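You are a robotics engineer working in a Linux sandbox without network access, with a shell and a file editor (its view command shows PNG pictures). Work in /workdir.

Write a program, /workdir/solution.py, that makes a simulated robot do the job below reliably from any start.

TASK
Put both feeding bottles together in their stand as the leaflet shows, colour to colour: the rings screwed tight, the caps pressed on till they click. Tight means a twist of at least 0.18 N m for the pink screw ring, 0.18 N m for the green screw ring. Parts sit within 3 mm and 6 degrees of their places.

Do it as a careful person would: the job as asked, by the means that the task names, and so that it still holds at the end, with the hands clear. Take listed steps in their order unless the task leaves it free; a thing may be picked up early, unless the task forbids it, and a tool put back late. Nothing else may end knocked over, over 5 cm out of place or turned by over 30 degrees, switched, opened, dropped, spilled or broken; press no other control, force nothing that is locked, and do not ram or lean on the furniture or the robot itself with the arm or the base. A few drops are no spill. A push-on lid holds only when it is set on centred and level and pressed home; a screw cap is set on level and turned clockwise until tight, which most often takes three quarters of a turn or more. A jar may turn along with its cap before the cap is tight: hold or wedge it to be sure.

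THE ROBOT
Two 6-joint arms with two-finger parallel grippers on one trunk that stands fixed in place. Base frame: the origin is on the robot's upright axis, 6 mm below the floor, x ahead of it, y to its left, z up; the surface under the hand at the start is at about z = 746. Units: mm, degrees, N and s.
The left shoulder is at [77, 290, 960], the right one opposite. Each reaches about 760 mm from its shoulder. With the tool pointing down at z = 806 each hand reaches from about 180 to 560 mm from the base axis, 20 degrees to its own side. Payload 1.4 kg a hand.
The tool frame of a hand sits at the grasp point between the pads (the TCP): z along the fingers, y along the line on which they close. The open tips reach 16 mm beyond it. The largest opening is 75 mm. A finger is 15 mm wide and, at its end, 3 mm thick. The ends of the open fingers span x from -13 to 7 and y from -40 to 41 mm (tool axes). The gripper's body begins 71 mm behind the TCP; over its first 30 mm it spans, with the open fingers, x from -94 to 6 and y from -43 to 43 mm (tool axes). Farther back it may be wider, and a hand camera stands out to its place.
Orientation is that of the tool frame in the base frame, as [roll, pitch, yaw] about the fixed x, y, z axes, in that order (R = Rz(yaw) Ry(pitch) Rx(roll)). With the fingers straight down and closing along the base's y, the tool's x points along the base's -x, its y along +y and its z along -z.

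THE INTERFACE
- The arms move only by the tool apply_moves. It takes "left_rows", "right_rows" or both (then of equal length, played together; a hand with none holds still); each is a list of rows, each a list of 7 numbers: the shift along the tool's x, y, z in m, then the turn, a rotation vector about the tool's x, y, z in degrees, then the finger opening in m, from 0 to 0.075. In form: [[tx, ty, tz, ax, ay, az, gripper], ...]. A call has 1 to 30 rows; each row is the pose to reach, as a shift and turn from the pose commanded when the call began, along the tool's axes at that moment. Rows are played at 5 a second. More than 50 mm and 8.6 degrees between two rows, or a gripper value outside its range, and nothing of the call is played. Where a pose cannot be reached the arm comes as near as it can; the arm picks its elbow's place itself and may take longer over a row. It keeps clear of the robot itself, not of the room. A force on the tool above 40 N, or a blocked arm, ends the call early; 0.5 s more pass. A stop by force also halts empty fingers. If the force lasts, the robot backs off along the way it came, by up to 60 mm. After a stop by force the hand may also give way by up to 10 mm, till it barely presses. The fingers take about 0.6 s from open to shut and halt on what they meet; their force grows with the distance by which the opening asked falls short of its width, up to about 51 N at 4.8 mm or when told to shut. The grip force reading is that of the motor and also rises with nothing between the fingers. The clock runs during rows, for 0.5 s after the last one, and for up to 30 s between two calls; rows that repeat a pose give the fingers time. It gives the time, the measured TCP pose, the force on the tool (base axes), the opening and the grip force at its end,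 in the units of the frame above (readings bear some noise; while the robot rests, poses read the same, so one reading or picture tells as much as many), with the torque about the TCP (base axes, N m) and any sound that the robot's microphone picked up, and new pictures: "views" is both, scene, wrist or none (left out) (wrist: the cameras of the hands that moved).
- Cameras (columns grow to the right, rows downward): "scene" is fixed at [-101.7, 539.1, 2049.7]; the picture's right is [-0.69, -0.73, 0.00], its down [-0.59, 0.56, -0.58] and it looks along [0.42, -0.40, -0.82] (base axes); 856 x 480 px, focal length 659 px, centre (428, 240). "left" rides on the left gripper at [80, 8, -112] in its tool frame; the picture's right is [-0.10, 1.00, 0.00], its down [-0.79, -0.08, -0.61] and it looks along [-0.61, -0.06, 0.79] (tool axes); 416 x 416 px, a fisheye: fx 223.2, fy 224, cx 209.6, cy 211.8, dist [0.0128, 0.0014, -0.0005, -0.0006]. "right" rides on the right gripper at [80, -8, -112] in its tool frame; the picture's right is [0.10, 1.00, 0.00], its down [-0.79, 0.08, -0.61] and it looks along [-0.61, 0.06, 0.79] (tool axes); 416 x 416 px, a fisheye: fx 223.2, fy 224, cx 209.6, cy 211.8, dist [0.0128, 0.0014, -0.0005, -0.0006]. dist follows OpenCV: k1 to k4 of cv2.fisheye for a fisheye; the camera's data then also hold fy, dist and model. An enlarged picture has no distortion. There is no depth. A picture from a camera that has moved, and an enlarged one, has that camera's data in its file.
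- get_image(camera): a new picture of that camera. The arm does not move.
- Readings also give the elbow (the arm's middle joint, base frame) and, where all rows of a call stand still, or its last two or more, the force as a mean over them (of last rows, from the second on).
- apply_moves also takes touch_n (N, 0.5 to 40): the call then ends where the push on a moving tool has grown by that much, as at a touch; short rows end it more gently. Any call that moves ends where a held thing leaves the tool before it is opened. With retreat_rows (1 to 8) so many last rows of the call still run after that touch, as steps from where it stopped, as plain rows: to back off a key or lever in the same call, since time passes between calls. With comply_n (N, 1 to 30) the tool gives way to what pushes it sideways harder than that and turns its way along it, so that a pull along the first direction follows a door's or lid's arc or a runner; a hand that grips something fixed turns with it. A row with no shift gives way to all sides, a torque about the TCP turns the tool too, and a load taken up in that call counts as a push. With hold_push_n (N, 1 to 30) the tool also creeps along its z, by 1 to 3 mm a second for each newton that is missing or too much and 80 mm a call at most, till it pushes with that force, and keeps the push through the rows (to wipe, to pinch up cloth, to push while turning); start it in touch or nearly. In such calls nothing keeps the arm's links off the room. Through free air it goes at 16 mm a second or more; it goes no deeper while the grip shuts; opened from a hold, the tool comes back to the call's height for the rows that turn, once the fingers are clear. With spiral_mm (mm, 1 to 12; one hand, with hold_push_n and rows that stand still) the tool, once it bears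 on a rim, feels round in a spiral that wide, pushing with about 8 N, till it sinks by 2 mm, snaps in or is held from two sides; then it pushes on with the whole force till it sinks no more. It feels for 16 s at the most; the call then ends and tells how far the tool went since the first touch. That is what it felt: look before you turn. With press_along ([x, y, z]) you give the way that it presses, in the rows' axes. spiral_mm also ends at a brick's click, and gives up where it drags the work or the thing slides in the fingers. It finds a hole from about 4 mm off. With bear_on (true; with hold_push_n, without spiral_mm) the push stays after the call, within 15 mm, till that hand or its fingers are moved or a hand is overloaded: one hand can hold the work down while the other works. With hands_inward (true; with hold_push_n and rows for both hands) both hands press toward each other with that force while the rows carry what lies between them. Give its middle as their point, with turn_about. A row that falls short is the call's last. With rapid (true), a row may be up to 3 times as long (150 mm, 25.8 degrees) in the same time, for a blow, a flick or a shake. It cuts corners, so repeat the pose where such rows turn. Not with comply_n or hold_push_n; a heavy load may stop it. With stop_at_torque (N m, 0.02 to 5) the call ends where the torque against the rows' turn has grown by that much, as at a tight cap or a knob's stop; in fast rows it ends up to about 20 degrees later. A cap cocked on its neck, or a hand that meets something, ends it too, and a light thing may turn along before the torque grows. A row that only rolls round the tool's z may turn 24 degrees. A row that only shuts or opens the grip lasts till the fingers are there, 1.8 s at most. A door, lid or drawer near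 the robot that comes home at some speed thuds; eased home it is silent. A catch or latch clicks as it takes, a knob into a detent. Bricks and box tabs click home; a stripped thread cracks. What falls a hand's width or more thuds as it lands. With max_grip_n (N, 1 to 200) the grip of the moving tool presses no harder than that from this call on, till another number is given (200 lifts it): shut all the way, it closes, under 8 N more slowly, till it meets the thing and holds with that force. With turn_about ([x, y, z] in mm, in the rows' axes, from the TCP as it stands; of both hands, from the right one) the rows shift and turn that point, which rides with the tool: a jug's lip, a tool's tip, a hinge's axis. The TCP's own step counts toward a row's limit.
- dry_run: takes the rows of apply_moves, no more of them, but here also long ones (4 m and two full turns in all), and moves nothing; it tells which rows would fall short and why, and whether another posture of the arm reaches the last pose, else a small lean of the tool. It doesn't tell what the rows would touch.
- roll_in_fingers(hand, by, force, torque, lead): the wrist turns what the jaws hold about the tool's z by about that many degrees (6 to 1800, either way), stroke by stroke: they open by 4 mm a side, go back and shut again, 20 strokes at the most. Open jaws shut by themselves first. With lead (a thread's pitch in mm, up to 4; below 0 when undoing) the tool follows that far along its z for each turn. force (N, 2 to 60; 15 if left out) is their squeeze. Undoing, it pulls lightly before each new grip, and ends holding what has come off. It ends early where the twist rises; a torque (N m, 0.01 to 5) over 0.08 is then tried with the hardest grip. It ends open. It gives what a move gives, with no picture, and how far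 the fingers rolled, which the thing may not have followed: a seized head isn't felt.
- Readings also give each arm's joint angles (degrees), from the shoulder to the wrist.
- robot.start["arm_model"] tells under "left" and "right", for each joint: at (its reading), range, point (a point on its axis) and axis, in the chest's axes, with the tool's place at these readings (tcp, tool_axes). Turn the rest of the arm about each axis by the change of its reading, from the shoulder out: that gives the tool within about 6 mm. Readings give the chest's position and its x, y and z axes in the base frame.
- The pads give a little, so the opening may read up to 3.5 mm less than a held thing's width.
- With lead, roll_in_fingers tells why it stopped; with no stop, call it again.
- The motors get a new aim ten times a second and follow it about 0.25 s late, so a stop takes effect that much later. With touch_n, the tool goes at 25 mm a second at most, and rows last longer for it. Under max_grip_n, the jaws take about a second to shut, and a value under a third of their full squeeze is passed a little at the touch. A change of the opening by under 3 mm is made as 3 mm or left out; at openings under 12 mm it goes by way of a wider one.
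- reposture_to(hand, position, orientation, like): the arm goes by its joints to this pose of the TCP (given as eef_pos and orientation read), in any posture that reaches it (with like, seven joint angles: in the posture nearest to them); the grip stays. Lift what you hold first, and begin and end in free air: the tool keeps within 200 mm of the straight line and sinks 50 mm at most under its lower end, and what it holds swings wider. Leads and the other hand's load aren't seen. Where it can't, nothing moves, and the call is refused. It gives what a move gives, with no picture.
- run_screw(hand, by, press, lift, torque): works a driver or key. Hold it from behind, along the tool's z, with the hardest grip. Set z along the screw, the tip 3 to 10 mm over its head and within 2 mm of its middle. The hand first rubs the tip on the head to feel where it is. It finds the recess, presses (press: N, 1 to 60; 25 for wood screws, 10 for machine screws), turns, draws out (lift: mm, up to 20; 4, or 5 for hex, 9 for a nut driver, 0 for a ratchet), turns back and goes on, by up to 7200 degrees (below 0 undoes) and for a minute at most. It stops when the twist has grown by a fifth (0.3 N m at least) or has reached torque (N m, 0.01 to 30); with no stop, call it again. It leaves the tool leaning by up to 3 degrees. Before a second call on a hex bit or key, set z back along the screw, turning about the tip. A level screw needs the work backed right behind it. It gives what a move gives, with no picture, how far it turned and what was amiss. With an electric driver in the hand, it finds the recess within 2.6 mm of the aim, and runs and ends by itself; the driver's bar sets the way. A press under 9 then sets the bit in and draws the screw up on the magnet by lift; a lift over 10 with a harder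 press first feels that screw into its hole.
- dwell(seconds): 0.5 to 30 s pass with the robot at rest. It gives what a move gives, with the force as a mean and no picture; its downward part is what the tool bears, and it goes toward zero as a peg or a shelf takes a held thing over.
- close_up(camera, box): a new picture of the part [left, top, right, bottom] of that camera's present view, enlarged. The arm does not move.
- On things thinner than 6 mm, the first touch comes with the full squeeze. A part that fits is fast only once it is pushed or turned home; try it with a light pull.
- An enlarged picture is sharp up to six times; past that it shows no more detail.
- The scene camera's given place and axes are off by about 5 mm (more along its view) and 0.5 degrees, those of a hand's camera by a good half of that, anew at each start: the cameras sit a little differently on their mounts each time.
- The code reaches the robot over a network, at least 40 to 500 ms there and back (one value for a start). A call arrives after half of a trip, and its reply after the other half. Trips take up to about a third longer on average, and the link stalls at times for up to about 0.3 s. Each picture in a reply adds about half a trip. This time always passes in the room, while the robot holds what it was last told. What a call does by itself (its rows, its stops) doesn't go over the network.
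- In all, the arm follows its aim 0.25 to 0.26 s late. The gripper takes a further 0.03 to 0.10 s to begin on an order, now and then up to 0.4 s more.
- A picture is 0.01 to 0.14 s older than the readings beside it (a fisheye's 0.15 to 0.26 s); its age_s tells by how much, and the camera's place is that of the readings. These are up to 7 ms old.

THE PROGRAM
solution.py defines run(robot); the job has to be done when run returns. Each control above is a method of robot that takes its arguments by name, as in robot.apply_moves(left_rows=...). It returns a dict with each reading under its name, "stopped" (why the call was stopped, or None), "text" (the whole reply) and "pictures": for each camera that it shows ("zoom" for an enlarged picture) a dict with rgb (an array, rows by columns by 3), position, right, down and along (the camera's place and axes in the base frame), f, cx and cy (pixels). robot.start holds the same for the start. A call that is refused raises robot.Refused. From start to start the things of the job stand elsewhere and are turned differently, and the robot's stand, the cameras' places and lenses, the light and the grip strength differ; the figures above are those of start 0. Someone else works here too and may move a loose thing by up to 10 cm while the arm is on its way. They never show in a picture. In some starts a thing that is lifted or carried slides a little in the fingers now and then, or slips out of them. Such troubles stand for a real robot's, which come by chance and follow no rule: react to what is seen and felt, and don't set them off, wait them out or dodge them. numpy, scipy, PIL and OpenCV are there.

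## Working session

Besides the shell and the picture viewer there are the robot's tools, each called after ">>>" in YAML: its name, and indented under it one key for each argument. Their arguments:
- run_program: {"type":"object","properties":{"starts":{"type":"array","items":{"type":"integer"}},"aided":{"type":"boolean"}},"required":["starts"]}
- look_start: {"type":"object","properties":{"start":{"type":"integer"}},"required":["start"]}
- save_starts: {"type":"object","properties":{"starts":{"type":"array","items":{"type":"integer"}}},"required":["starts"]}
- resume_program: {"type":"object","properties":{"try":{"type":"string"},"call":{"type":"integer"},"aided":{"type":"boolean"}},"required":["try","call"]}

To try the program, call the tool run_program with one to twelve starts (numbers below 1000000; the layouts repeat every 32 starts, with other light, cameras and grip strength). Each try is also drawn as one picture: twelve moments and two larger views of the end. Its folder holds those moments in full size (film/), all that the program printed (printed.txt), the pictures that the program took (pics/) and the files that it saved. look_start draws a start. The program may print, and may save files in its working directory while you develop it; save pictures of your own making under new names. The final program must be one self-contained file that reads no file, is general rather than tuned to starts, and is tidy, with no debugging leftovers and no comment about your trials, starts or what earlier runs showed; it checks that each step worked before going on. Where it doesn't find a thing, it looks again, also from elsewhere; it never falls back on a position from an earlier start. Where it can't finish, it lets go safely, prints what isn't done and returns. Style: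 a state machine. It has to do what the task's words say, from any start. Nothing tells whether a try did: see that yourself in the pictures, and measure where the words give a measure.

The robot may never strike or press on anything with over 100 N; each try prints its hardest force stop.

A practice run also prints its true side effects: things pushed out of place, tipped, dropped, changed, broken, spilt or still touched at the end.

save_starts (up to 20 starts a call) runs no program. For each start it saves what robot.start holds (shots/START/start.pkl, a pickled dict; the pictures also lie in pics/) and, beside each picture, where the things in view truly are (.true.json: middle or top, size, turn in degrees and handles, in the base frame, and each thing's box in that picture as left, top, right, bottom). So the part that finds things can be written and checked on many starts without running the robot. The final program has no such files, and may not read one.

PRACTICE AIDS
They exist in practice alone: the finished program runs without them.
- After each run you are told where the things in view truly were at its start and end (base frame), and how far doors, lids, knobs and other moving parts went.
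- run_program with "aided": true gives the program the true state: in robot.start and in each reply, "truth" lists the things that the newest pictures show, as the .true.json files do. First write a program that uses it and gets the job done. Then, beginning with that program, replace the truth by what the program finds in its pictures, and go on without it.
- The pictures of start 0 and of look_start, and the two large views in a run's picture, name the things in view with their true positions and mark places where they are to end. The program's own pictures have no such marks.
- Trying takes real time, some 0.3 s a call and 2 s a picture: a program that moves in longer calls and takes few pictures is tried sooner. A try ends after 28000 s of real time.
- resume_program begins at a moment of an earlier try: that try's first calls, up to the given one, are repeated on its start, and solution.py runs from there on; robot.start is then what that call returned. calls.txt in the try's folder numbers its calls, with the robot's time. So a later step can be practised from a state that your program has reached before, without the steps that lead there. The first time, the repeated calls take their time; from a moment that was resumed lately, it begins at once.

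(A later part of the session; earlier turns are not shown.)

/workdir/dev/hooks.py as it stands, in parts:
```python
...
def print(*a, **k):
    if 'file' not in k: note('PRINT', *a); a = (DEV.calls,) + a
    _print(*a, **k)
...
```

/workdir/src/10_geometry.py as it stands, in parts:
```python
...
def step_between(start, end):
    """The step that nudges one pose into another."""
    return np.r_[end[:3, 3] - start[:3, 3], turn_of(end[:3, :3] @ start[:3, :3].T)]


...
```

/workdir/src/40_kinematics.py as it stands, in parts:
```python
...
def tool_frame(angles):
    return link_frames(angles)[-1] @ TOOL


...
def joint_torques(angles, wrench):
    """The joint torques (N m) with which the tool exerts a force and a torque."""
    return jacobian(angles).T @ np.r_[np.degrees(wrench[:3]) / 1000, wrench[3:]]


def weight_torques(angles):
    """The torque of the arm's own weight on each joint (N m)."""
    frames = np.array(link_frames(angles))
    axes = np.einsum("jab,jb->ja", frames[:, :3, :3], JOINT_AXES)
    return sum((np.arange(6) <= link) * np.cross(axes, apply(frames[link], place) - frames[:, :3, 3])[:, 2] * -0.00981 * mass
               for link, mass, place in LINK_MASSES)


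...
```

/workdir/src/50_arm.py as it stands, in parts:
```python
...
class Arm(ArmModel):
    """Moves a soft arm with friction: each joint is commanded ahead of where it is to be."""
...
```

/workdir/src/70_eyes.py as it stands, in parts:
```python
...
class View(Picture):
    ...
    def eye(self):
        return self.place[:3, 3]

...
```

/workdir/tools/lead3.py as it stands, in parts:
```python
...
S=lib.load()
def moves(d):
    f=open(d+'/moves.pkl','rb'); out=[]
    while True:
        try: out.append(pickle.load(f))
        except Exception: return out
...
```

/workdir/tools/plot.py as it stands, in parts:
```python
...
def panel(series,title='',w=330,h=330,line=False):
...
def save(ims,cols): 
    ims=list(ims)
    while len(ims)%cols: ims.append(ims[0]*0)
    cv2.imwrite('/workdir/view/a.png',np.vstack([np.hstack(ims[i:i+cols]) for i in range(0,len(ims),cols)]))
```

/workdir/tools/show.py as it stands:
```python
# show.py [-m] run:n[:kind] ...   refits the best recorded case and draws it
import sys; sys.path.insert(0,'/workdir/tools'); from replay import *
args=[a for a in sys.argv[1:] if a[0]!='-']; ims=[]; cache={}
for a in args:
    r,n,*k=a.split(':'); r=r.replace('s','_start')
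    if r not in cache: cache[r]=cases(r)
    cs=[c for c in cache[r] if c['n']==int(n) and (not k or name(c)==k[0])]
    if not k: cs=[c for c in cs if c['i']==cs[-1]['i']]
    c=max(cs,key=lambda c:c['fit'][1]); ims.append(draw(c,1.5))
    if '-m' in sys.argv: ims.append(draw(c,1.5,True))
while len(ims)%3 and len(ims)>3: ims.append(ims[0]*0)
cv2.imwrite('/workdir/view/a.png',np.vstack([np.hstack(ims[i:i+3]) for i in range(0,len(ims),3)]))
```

View /workdir/view/a.png

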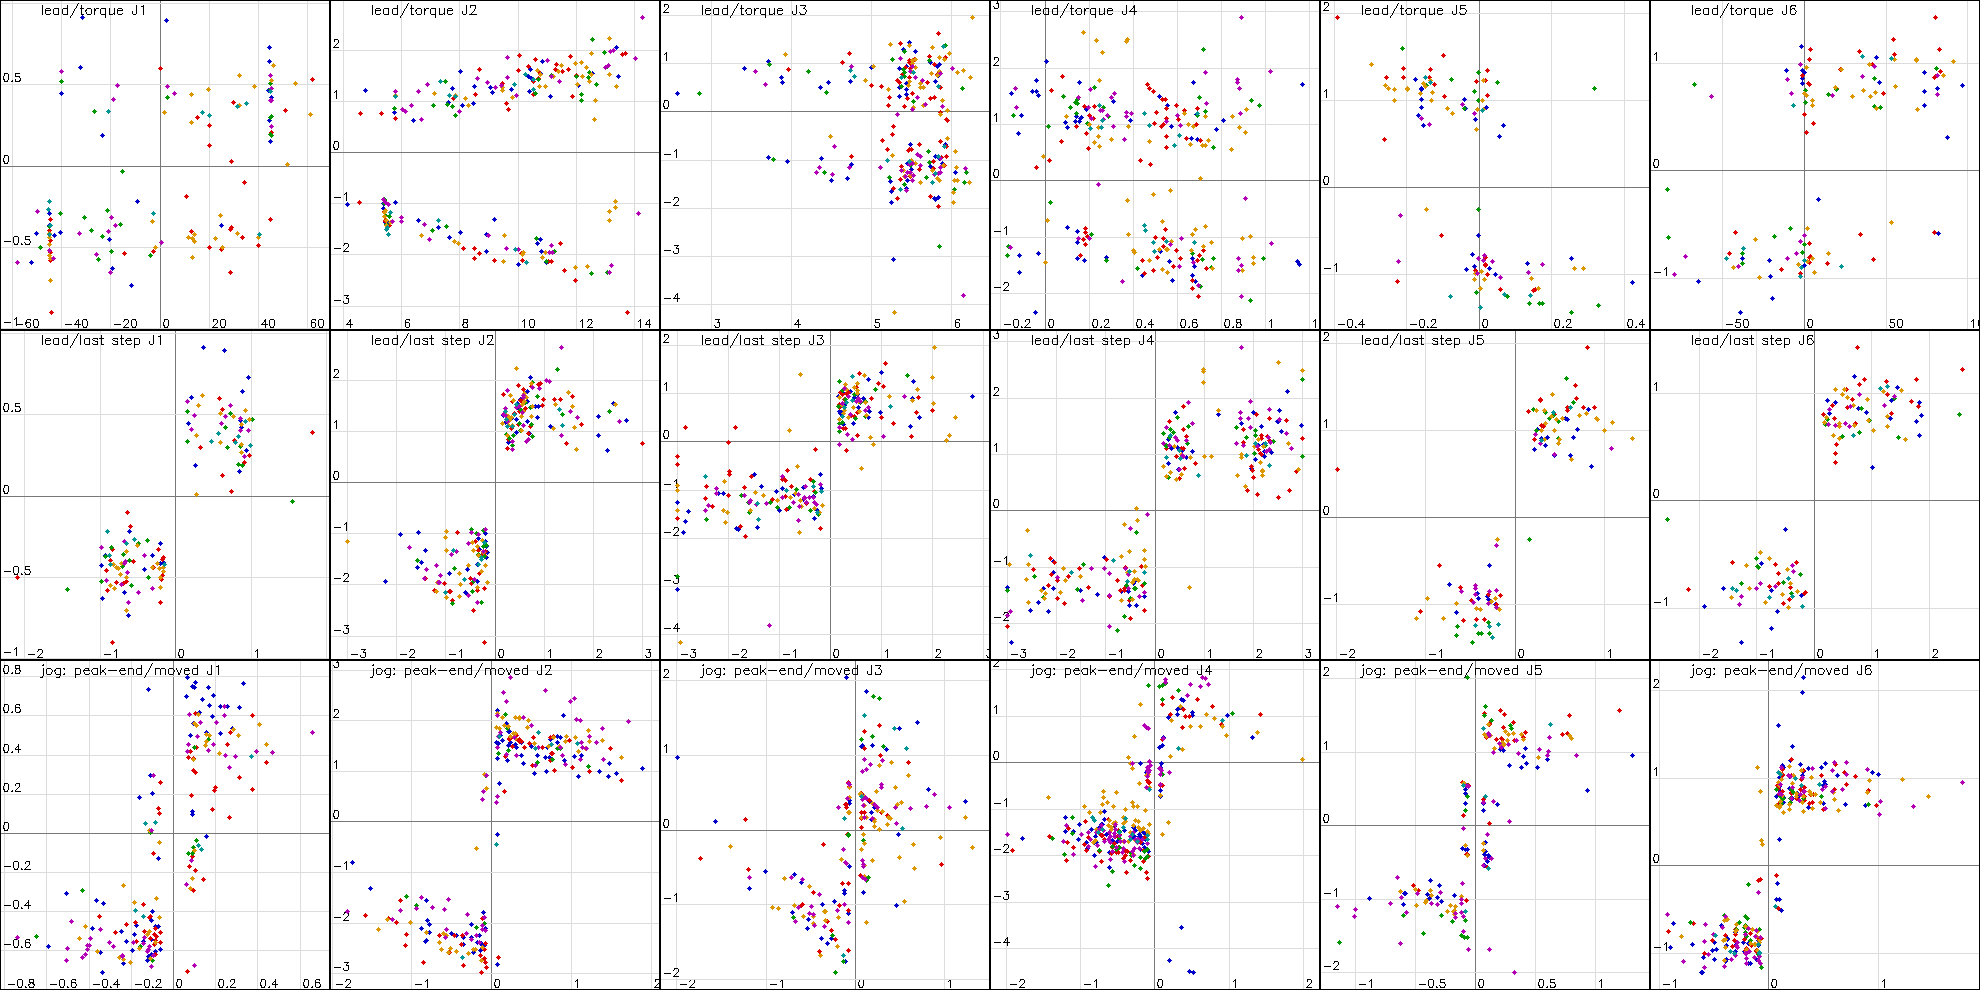

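```bash
cd /workdir && cat > tools/lead4.py <<'E'
from lead3 import *
np.set_printoptions(suppress=True,precision=3,linewidth=200)
rows=[]
for k,(d,arm) in enumerate([(d,a) for d in sorted(glob.glob(f'/workdir/runs/{sys.argv[1]}*')) for a in ('left','right')]):
    for m in moves(d):
        if m['arm']==arm and m['why'][0]=='follow' and m['why'][1] in('line','travel') and m['why'][2]!='place' and len(m['commands'])>1:
            rows.append((k,m['n'],m['commands'][-1]-m['commands'][-2],m['c1']-m['r1'],S.weight_torques(m['r1']),m['r1']-m['r0'],m['r1'],m['load']=='bottle'))
k,n,mv,lead,tq,tot,r,bot=map(np.array,zip(*rows)); P=[[],[],[]]
for j in range(6):
    ok=(abs(mv[:,j])>.15)&(abs(tot[:,j])>1)&(np.sign(mv[:,j])==np.sign(tot[:,j])); s=np.sign(mv[:,j]); A=np.c_[s,s*abs(tq[:,j]),tq[:,j],bot]
    w=ok*1.
    for _ in range(5):
        c=np.linalg.solve(A.T@(A*w[:,None])+.01*np.eye(4),A.T@(w*lead[:,j])); e=lead[:,j]-A@c; w=ok/(1+(e/.5)**2)
    print(j+1,c,'mad',1.48*np.median(abs(e[ok])).round(3))
    for i,x in enumerate((n,r[:,j],r[:,2])): P[i].append(plot.panel([(x[ok&(k==a)],np.clip(e,-1.2,1.2)[ok&(k==a)]) for a in (range(6) if i!=1 else (4,5))],['n','own angle','elbow'][i]+f' J{j+1}'))
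plot.save(sum(P,[]),6)
E
cd tools && python3 lead4.py 028
```

```text
1 [ 0.426  0.     0.    -0.006] mad 0.1406
2 [ 0.367  0.128 -0.026 -0.095] mad 0.22347999999999998
3 [ 0.62   0.066 -0.034 -0.228] mad 0.34040000000000004
4 [ 1.167  0.148 -0.109 -0.138] mad 0.33596
5 [ 0.983  0.643 -0.208  0.08 ] mad 0.20276000000000002
6 [ 0.818  0.238 -0.585  0.049] mad 0.17759999999999998
```

View /workdir/view/a.png

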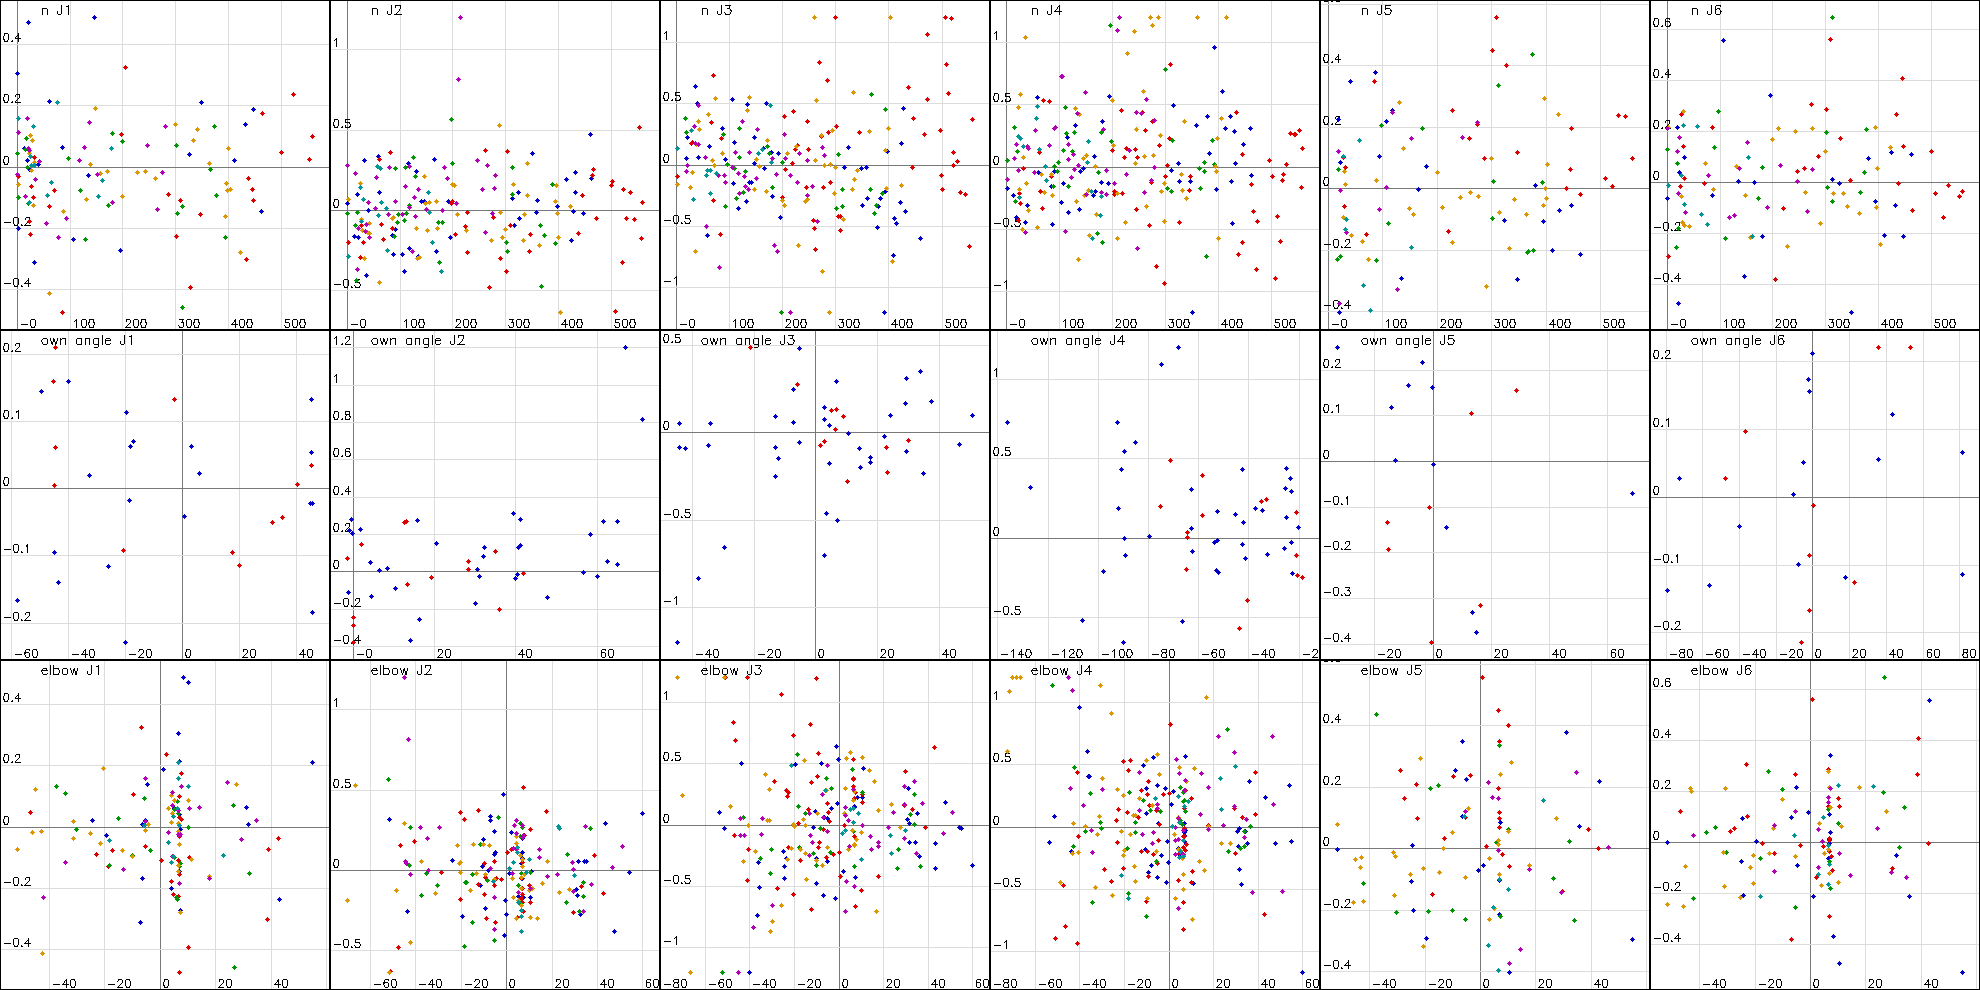

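```bash
cd /workdir && cat > tools/lead5.py <<'E'
from lead3 import *
np.set_printoptions(suppress=True,precision=3,linewidth=200)
rows=[]
for k,(d,arm) in enumerate([(d,a) for d in sorted(glob.glob(f'/workdir/runs/{sys.argv[1]}*')) for a in ('left','right')]):
    for m in moves(d):
        if m['arm']==arm:
            lw=-S.joint_torques(m['r1'],m['wrench'])/S.Arm.STIFFNESS
            rows.append((k,m['n'],m['c1']-m['r1'],lw,S.step_between(S.tool_frame(m['c1']),S.tool_frame(m['r1']+lw)),m['r1']))
k,n,lead,lw,cart,r=map(np.array,zip(*rows)); P=[[],[],[]]
for j in range(6):
    K=range(min(12,k.max()+1))
    P[0].append(plot.panel([(lead[k==a,j],lw[k==a,j]) for a in K],f'wrench lead vs lead J{j+1}'))
    P[1].append(plot.panel([(n[k==a],np.clip((lw-lead)[k==a,j],-2,2)) for a in K],f'diff vs n J{j+1}'))
    P[2].append(plot.panel([(n[k==a],np.clip(cart[k==a,j],-9,9)) for a in K],f'cart {j}'))
plot.save(sum(P,[]),6)
E
cd tools && python3 lead5.py 028
```

```text
(no output)
```

View /workdir/view/a.png

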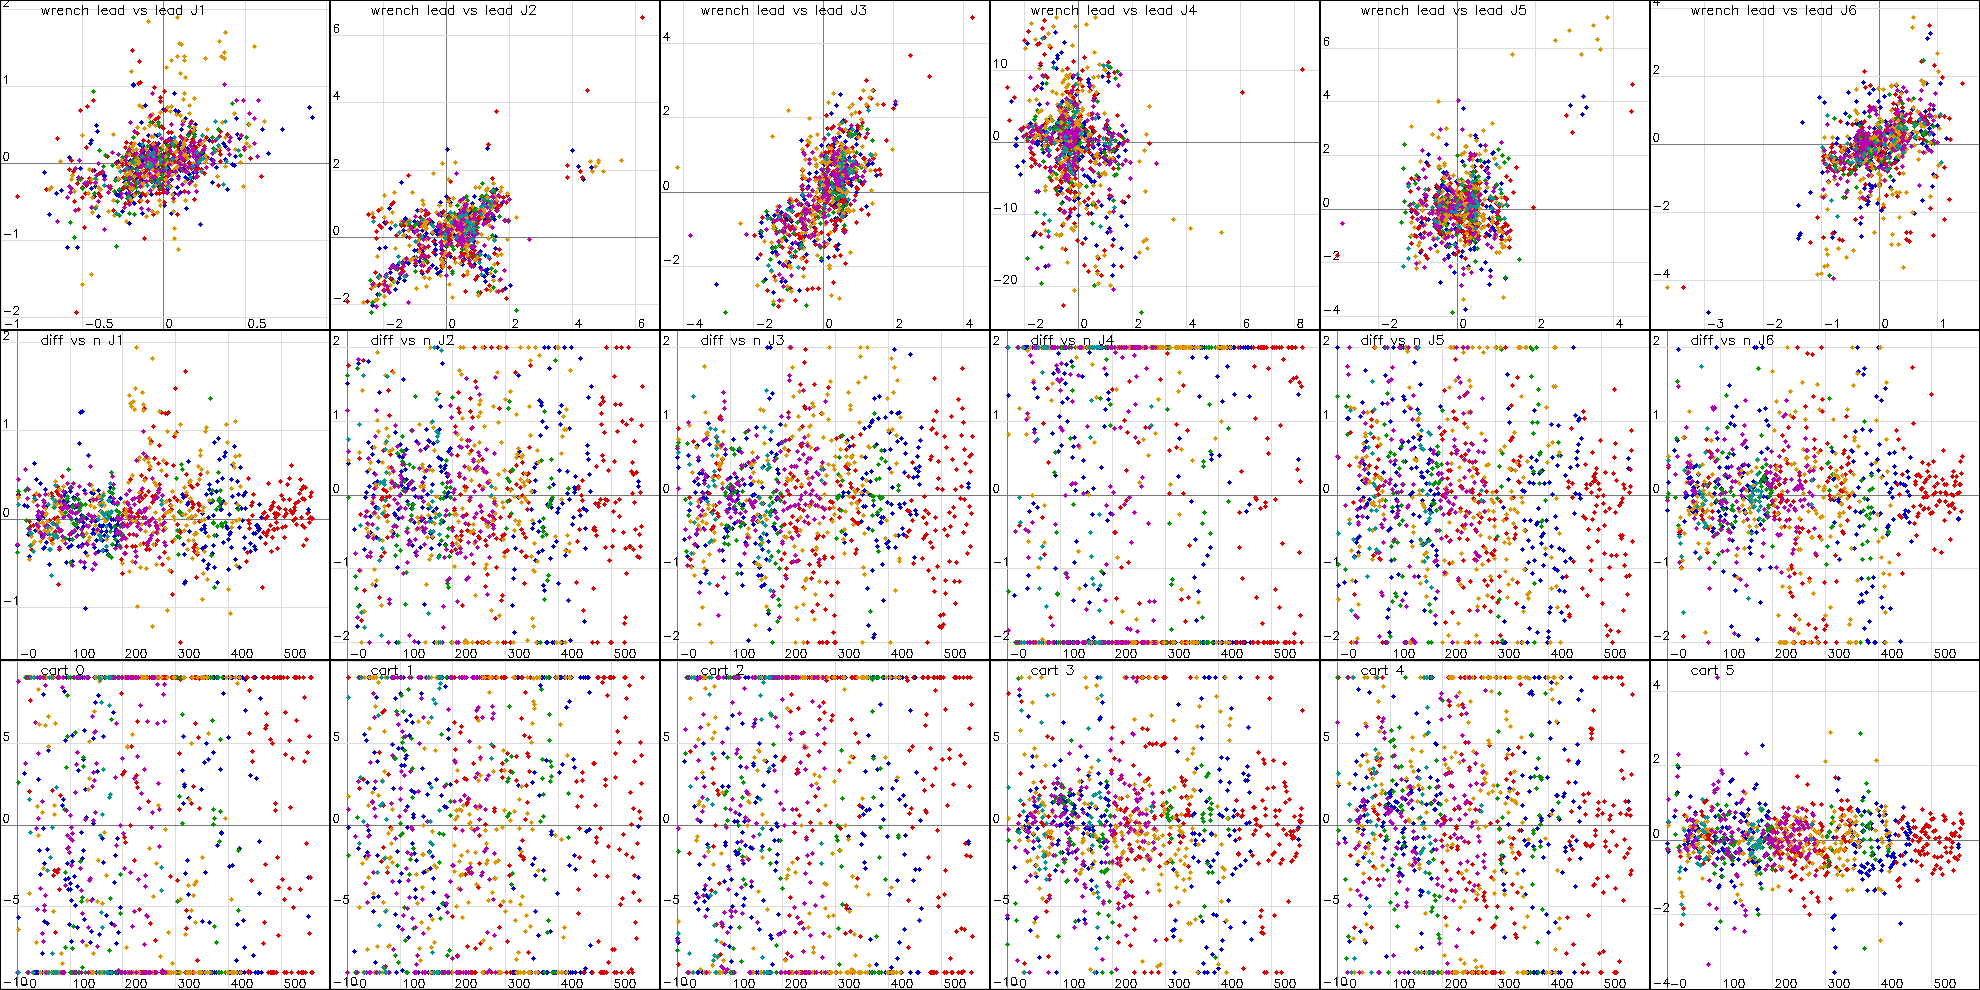

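```bash
cd /workdir/tools && python3 - <<'E'
from lead3 import *
np.set_printoptions(suppress=True,precision=2,linewidth=200)
def model(s,tq): return s*(np.array([.43,.37,.62,1.17,.98,.82])+np.array([0,.128,.066,.15,.6,0])*abs(tq))-np.array([0,.026,.034,.11,.2,0])*tq
for d,arm in (('028_start15','right'),('028_start15','left')):
    print(d,arm)
    for m in moves('/workdir/runs/'+d):
        if m['arm']==arm and m['why'][:2]==['follow','travel']:
            mv=m['commands'][-1]-m['commands'][-2]; e=m['c1']-m['r1']-model(np.sign(mv),S.weight_torques(m['r1'])); e[abs(m['r1']-m['r0'])<2]=np.nan
            if m['n']>150 or abs(abs(m['r1'][0])-45)<1.5: print(m['n'],m['r1'].round(0),e)
E
grep -l reposture_to /workdir/runs/*/calls.txt
```

```text
028_start15 right
2 [-45.  -0.   7. -18.  -0.   0.] [-0.03 -0.2  -0.09  0.08   nan -0.29]
26 [ 45.   2.   5. -16.  -2.   3.] [-0.22 -0.3    nan -0.22 -0.02 -0.02]
32 [-45.   1.   7. -19.  -2.   4.] [ 0.04   nan  0.21 -0.02  0.07  0.02]
85 [-44.  -0.   7. -19.  -2.   3.] [-0.47 -0.11  0.21 -0.08  0.35  0.22]
197 [ 62.  44. -10. -62.  -1.   2.] [ 0.1   0.04  0.3  -0.09   nan   nan]
205 [ 34.  26.  -7. -46.  -1.   6.] [ 0.33 -0.38 -0.03 -0.22   nan -0.38]
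220 [ 20.  23.  30. -82. -11. -14.] [-0.09 -0.58  0.44 -0.21 -0.15 -0.1 ]
228 [ 29.  37. -29. -17.  27.  80.] [ 0.04 -0.02  0.11  0.22  0.27  0.24]
246 [ 29.  36. -29. -16.  28.  79.] [  nan   nan  0.36 -0.35   nan  0.04]
259 [ 28.  37. -28. -17.  27.  80.] [-0.05  0.13 -0.51  0.18  0.17  0.05]
273 [ 25.  36. -23. -20.  37.  83.] [-0.04 -0.11  0.23 -0.12  0.22  0.3 ]
286 [ 25.  36. -23. -21.  38.  83.] [-0.09 -0.17  0.27 -0.06  0.11  0.1 ]
301 [ 29.  17.   6. -59.  21.  34.] [-0.22 -0.38  0.31 -0.07  0.46  0.29]
309 [-14.  22.   1. -28.  71.  80.] [-0.11  0.26 -0.65  0.68  0.66  0.6 ]
327 [ 29.  19.  10. -63.  22.  34.] [-0.4    nan -0.37 -0.57  0.48  0.23]
347 [-44.  -0.   7. -19.  -2.   4.] [-0.15 -0.15   nan -0.08  0.11  0.01]
434 [ 20.  -7.  39. -61.  50.  55.] [-0.31 -0.08  0.49  0.45  1.63  0.26]
446 [-45.   0.   7. -18.  -2.   3.] [-0.1   0.1   0.38 -0.61  0.19  0.14]
463 [  0.  34.   8. -64.  20.  48.] [ 0.17  0.22   nan -0.13 -0.01 -0.11]
473 [ 45.  35. -26. -42.  -1.   4.] [ 0.1    nan  1.06 -0.44 -0.08  0.3 ]
499 [ 29.  63. -47. -43.   7.  22.] [ 0.05  0.15 -0.08   nan  0.3   0.12]
508 [ 34.  26. -13. -40.   4.  14.] [ 0.4  -0.51  0.82   nan  0.03 -0.04]
522 [ 11.  38.   2. -71.  -4.  -2.] [ 0.24  0.12 -0.   -0.05  0.   -0.14]
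532 [ 11.  41.  -4. -64.  -2.   3.] [  nan   nan   nan   nan  0.24 -0.01]
545 [ 34.  24. -10. -42.   3.  14.] [-0.01  0.02 -0.29  0.26  0.24  0.13]
552 [ 13.  34.   8. -67.   6.  20.] [ 0.03  0.51 -0.66  0.29  0.24 -0.06]
558 [-45.  -1.   7. -19.  -2.   3.] [ 0.1   0.05   nan  0.14  0.09 -0.03]
028_start15 left
1 [ 44.  -0.   7. -18.   0.   0.] [ 0.3   0.05   nan   nan   nan -0.06]
14 [-45.   2.   5. -15.   1.  -1.] [ 0.06 -0.17   nan -0.23   nan   nan]
23 [ 45.   0.   7. -17.   2.  -1.] [-0.01   nan -0.22 -0.03  0.08  0.04]
61 [ 44.  -0.   7. -17.   1.  -1.] [ 0.21  0.11  0.15 -0.05   nan   nan]
166 [-31.  65. -52. -24.  12.  46.] [  nan  0.31 -0.03  0.08  0.   -0.  ]
181 [-33.  15.  36. -56. -12. -65.] [  nan -0.03 -0.26  0.37  0.07 -0.21]
195 [ 45.   0.   7. -17.   1.  -2.] [-0.28 -0.16 -0.42  0.57 -0.07  0.34]
312 [ -54.   35.    7. -107.    9.  -21.] [-0.23  0.07   nan -0.02 -0.28 -0.01]
326 [ 44.  -0.   7. -17.   1.  -1.] [ 0.04 -0.05   nan -0.12 -0.2  -0.01]
348 [ -9.   2.  55. -55.  31.  88.] [ 0.21   nan -0.02 -0.12 -0.28 -0.51]
359 [-40.  35. -24. -18.  30.  73.] [-0.1   0.06 -0.27  0.14   nan  0.05]
381 [-41.  35. -25. -17.  30.  73.] [ 0.02  0.2  -0.34  0.26  0.02  0.09]
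394 [-40.  35. -25. -17.  30.  74.] [-0.02  0.01 -0.21  0.41 -0.1  -0.08]
411 [-40.  35. -24. -18.  30.  74.] [ 0.02  0.17 -0.43  0.33 -0.19 -0.21]
424 [-33.  21.  -1. -49.  -5. -11.] [-0.02 -0.19  0.18 -0.11 -0.07  0.11]
432 [-45.  11.  -5. -23.   4.  97.] [ 0.14  0.02 -0.58 -0.12 -0.72 -0.03]
447 [-32.  23.   1. -50. -10. -20.] [ 0.18 -0.12 -0.19  0.05  0.02 -0.16]
462 [ 44.  -0.   7. -17.   1.  -1.] [-0.15  0.2  -0.02 -0.07 -0.21  0.11]
/workdir/runs/014_start15/calls.txt
/workdir/runs/015_start15/calls.txt
/workdir/runs/016_start15/calls.txt
/workdir/runs/017_start15/calls.txt
/workdir/runs/018_start15/calls.txt
/workdir/runs/019_start15/calls.txt
/workdir/runs/020_start15/calls.txt
/workdir/runs/021_start15/calls.txt
/workdir/runs/022_start15/calls.txt
```

```bash
cd /workdir/tools && python3 - <<'E'
from lead3 import *
np.set_printoptions(suppress=True,precision=2,linewidth=200,floatmode='fixed',sign=' ')
for d,a,b in (('028_start15',477,489),('028_start4',344,355),('028_start7',236,245)):
    print(d)
    for m in moves('/workdir/runs/'+d):
        if a<m['n']<=b and m['why'][0]=='settle':
            calm,pk=m['commands'][:2]; w=np.sign(pk-calm); jog=np.where(w,calm-m['r0']-.3*w*S.Arm.FRICTION,0)
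            if m['n']==a+1: print(m['r0'])
            print(m['n'],'jog',jog[:5],'moved',(m['r1']-m['r0'])[:5],'pk',(pk-m['r0'])[:5])
E
cat ../runs/028*/log.txt | grep settle | awk '{print $NF}' | sort -n | uniq -c
```

```text
028_start15
[ 44.77  35.54 -17.99 -48.31  -1.11   4.38]
478 jog [ 0.00  1.15  0.00 -1.12  0.20] moved [ 0.05  1.49 -0.03 -0.73  0.31] pk [-0.20  2.94  0.55 -2.85  1.72]
479 jog [ 0.00 -0.31  0.00 -0.38  0.16] moved [-0.04 -0.03 -0.00 -0.57  0.40] pk [-0.20 -2.19  0.55 -2.39  1.60]
480 jog [-0.08 -0.42  0.21  0.00  0.00] moved [-0.11 -0.04  0.28  0.01 -0.01] pk [-0.65 -2.49  1.28 -0.19  0.04]
481 jog [-0.09 -0.46  0.00  0.00  0.00] moved [-0.18 -0.38  0.06  0.02  0.01] pk [-0.64 -2.80  0.26 -0.21  0.05]
482 jog [ 0.07 -0.20  0.00 -0.14  0.00] moved [ 0.10  0.08 -0.10 -0.03 -0.02] pk [ 0.41 -2.59  0.20 -2.01  0.04]
483 jog [ 0.09 -0.19  0.00  0.00  0.00] moved [ 0.09 -0.09  0.07 -0.08  0.02] pk [ 0.41 -2.78  0.30 -0.49  0.06]
484 jog [ 0.11 -0.18  0.00  0.00  0.00] moved [ 0.20  0.04 -0.11  0.07 -0.10] pk [ 0.43 -2.85  0.23 -0.41  0.04]
485 jog [ 0.00 -0.13  0.00  0.00  0.00] moved [-0.07 -0.07  0.10 -0.10  0.12] pk [ 0.03 -2.95  0.34 -0.48  0.14]
486 jog [ 0.00 -0.14  0.00  0.00  0.00] moved [ 0.01  0.05 -0.10  0.10  0.01] pk [ 0.10 -3.01  0.24 -0.38  0.03]
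487 jog [ 0.00 -0.11  0.00  0.00  0.00] moved [-0.00 -0.53  0.22 -0.07 -0.02] pk [ 0.09 -3.11  0.34 -0.49  0.02]
488 jog [ 0.00  0.92  0.49 -0.87  0.00] moved [ 0.03  0.77  0.59 -0.93 -0.02] pk [ 0.09  2.47  1.50 -2.82  0.04]
489 jog [ 0.00  0.00  0.48 -0.48  0.00] moved [-0.07  0.00  0.10 -0.40  0.01] pk [ 0.06  0.66  1.42 -2.39  0.06]
028_start4
[ 25.02  49.29 -34.31 -49.99  33.42  43.59]
345 jog [ 0.11 -0.19  0.00  0.00  0.00] moved [ 0.11 -0.00  0.20 -0.21 -0.00] pk [ 0.66 -2.53  0.55 -0.65 -0.48]
346 jog [ 0.00 -0.27  0.00  0.00  0.00] moved [-0.01 -0.04  0.22 -0.30  0.01] pk [ 0.12 -2.74  0.35 -0.44 -0.47]
347 jog [ 0.00 -0.37  0.00  0.16  0.00] moved [ 0.01 -1.01  0.50 -0.19 -0.01] pk [ 0.13 -3.00  0.13  1.07 -0.48]
348 jog [ 0.11  0.20  0.00  0.00 -0.36] moved [ 0.16  0.07  0.11  0.01 -0.42] pk [ 0.66  1.92 -0.36  0.65 -1.47]
349 jog [ 0.00  0.00  0.21 -0.34 -0.30] moved [-0.00  0.05  0.24 -0.88 -0.50] pk [ 0.08  0.65  0.76 -1.94 -1.37]
350 jog [ 0.00  0.00  0.00  0.40  0.13] moved [ 0.01 -0.07  0.13  0.96  0.12] pk [ 0.08  0.60  0.30  1.55  1.34]
351 jog [ 0.04  0.00 -0.16 -0.37  0.00] moved [ 0.04  0.00 -0.51 -0.42 -0.00] pk [ 0.55  0.67 -1.27 -1.59  0.30]
352 jog [ 0.00  0.00  0.30  0.00  0.00] moved [-0.00  0.03  0.96 -0.05  0.00] pk [ 0.12  0.66  0.85 -0.33  0.30]
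353 jog [ 0.00  0.00 -0.59  0.00  0.00] moved [-0.01 -0.05  0.05 -0.03 -0.00] pk [ 0.12  0.63 -1.45 -0.28  0.30]
354 jog [ 0.00  0.00 -0.60  0.00  0.00] moved [ 0.01  0.01 -0.86  0.03  0.02] pk [ 0.13  0.68 -1.91 -0.25  0.30]
355 jog [ 0.00  1.01  0.00  0.00  0.09] moved [-0.01  1.23  0.11 -0.10  0.07] pk [ 0.13  2.83 -0.07 -0.27  1.30]
028_start7
[-44.46  29.09  -5.03 -33.52  40.41  82.02]
237 jog [-0.24  0.97  0.00 -0.64 -0.18] moved [-0.34  1.72 -0.09 -0.29 -0.10] pk [-0.83  3.70  0.33 -2.28 -1.54]
238 jog [-0.21 -0.62  0.00 -0.24  0.00] moved [-0.12 -0.95  0.10 -0.55  0.08] pk [-0.73 -2.65  0.42 -2.13 -0.36]
239 jog [-0.09  0.00  0.15  0.00  0.00] moved [-0.14 -0.01  0.45  0.09  0.02] pk [-0.67 -0.19  0.75 -0.08 -0.44]
240 jog [ 0.00  0.00 -0.25  0.00  0.11] moved [-0.02  0.02  0.06  0.07  0.01] pk [-0.07 -0.17 -1.62 -0.17  1.24]
241 jog [ 0.00  0.00 -0.30  0.00  0.15] moved [ 0.08 -0.03 -0.67 -0.07  0.11] pk [-0.05 -0.19 -1.89 -0.24  1.34]
242 jog [ 0.06  0.00  0.31  0.00  0.00] moved [ 0.12  0.01  0.30 -0.01 -0.02] pk [ 0.61 -0.16  0.86 -0.17  0.32]
243 jog [ 0.08  1.27  0.00 -0.18  0.00] moved [ 0.17  1.04  0.19 -0.53  0.28] pk [ 0.59  3.48  0.34 -1.85  0.34]
244 jog [ 0.00  0.27  0.00  0.00 -0.34] moved [-0.01  0.01  0.04 -0.07 -0.06] pk [ 0.03  2.65  0.15 -0.04 -1.75]
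     25 0
     90 1
     55 2
     18 3
     10 4
      4 5
      8 6
      3 7
      1 8
      2 10
```

```bash
cd /workdir && export OMP_NUM_THREADS=1 OPENBLAS_NUM_THREADS=1; grep -h "^362\|^417\|^344\|^342" runs/028_start4/log.txt | cut -c1-170; python3 tools/show.py -m 028s4:362 028s4:362:bottle 028s7:231
```

```text
342    saw r grey leaflet 0.99 0.61 s0 [787.8  32.  880.9] err [ 3.8  0.  -1.1] tilt 0/0
342    in hand True pink ring 0.72 0.80 0 [-0.6 -0.   0.1 -0.2 -0.3  0.2] err [ 1.1  1.5 -1.9] tilt 1/1
342 PLACE
342    settle [ 0.3 -1.  -1.5  0.2 -0.1 -0.2] -> [ 0.3 -1.  -1.5  0.2 -0.1 -0.2] 0
344    miss pink bottle 0.57 0.13
344    in hand True pink ring 0.68 0.39 0 [-0.5 -0.4  0.3  0.1 -1.  -0.1] err [2.1 1.5 0.8] tilt 1/0
362    saw r pink bottle 0.91 1.00 s26 [560.    2.2 819.7] err [ 7.   3.2 -2.3] tilt 0/5
362    saw r pink ring 0.71 0.76 s0 [555.5  -2.2 888.4] err [5.5 2.8 0.4] tilt 5/5
362    find_at True pink ring ['0.71 0.76', '0.67 0.75'] [-4.  -4.3  6.6  3.5 -2.8 -1. ]
362 PRINT check: the pink ring does not sit in its place
362 RECOVER
362 CHOOSE
362 PICK left pink ring to pink bottle cost 12 alpha 55 h 12 [-23.  46. -17. -69. -36. -39.] 
417    saw r pink bottle 0.88 1.00 s34 [560.2   0.9 820.3] err [ 5.2  3.9 -2.7] tilt 1/6
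417    saw r pink ring 0.78 0.70 s0 [557.1  -6.  888.4] err [5.1 4.  0.4] tilt 6/6
417    find_at True pink ring ['0.13 0.73', '0.78 0.70'] [-2.6 -7.2  6.   5.9 -1.  -8.3]
417 PRINT check: the pink ring does not sit in its place
417 FINISH
```

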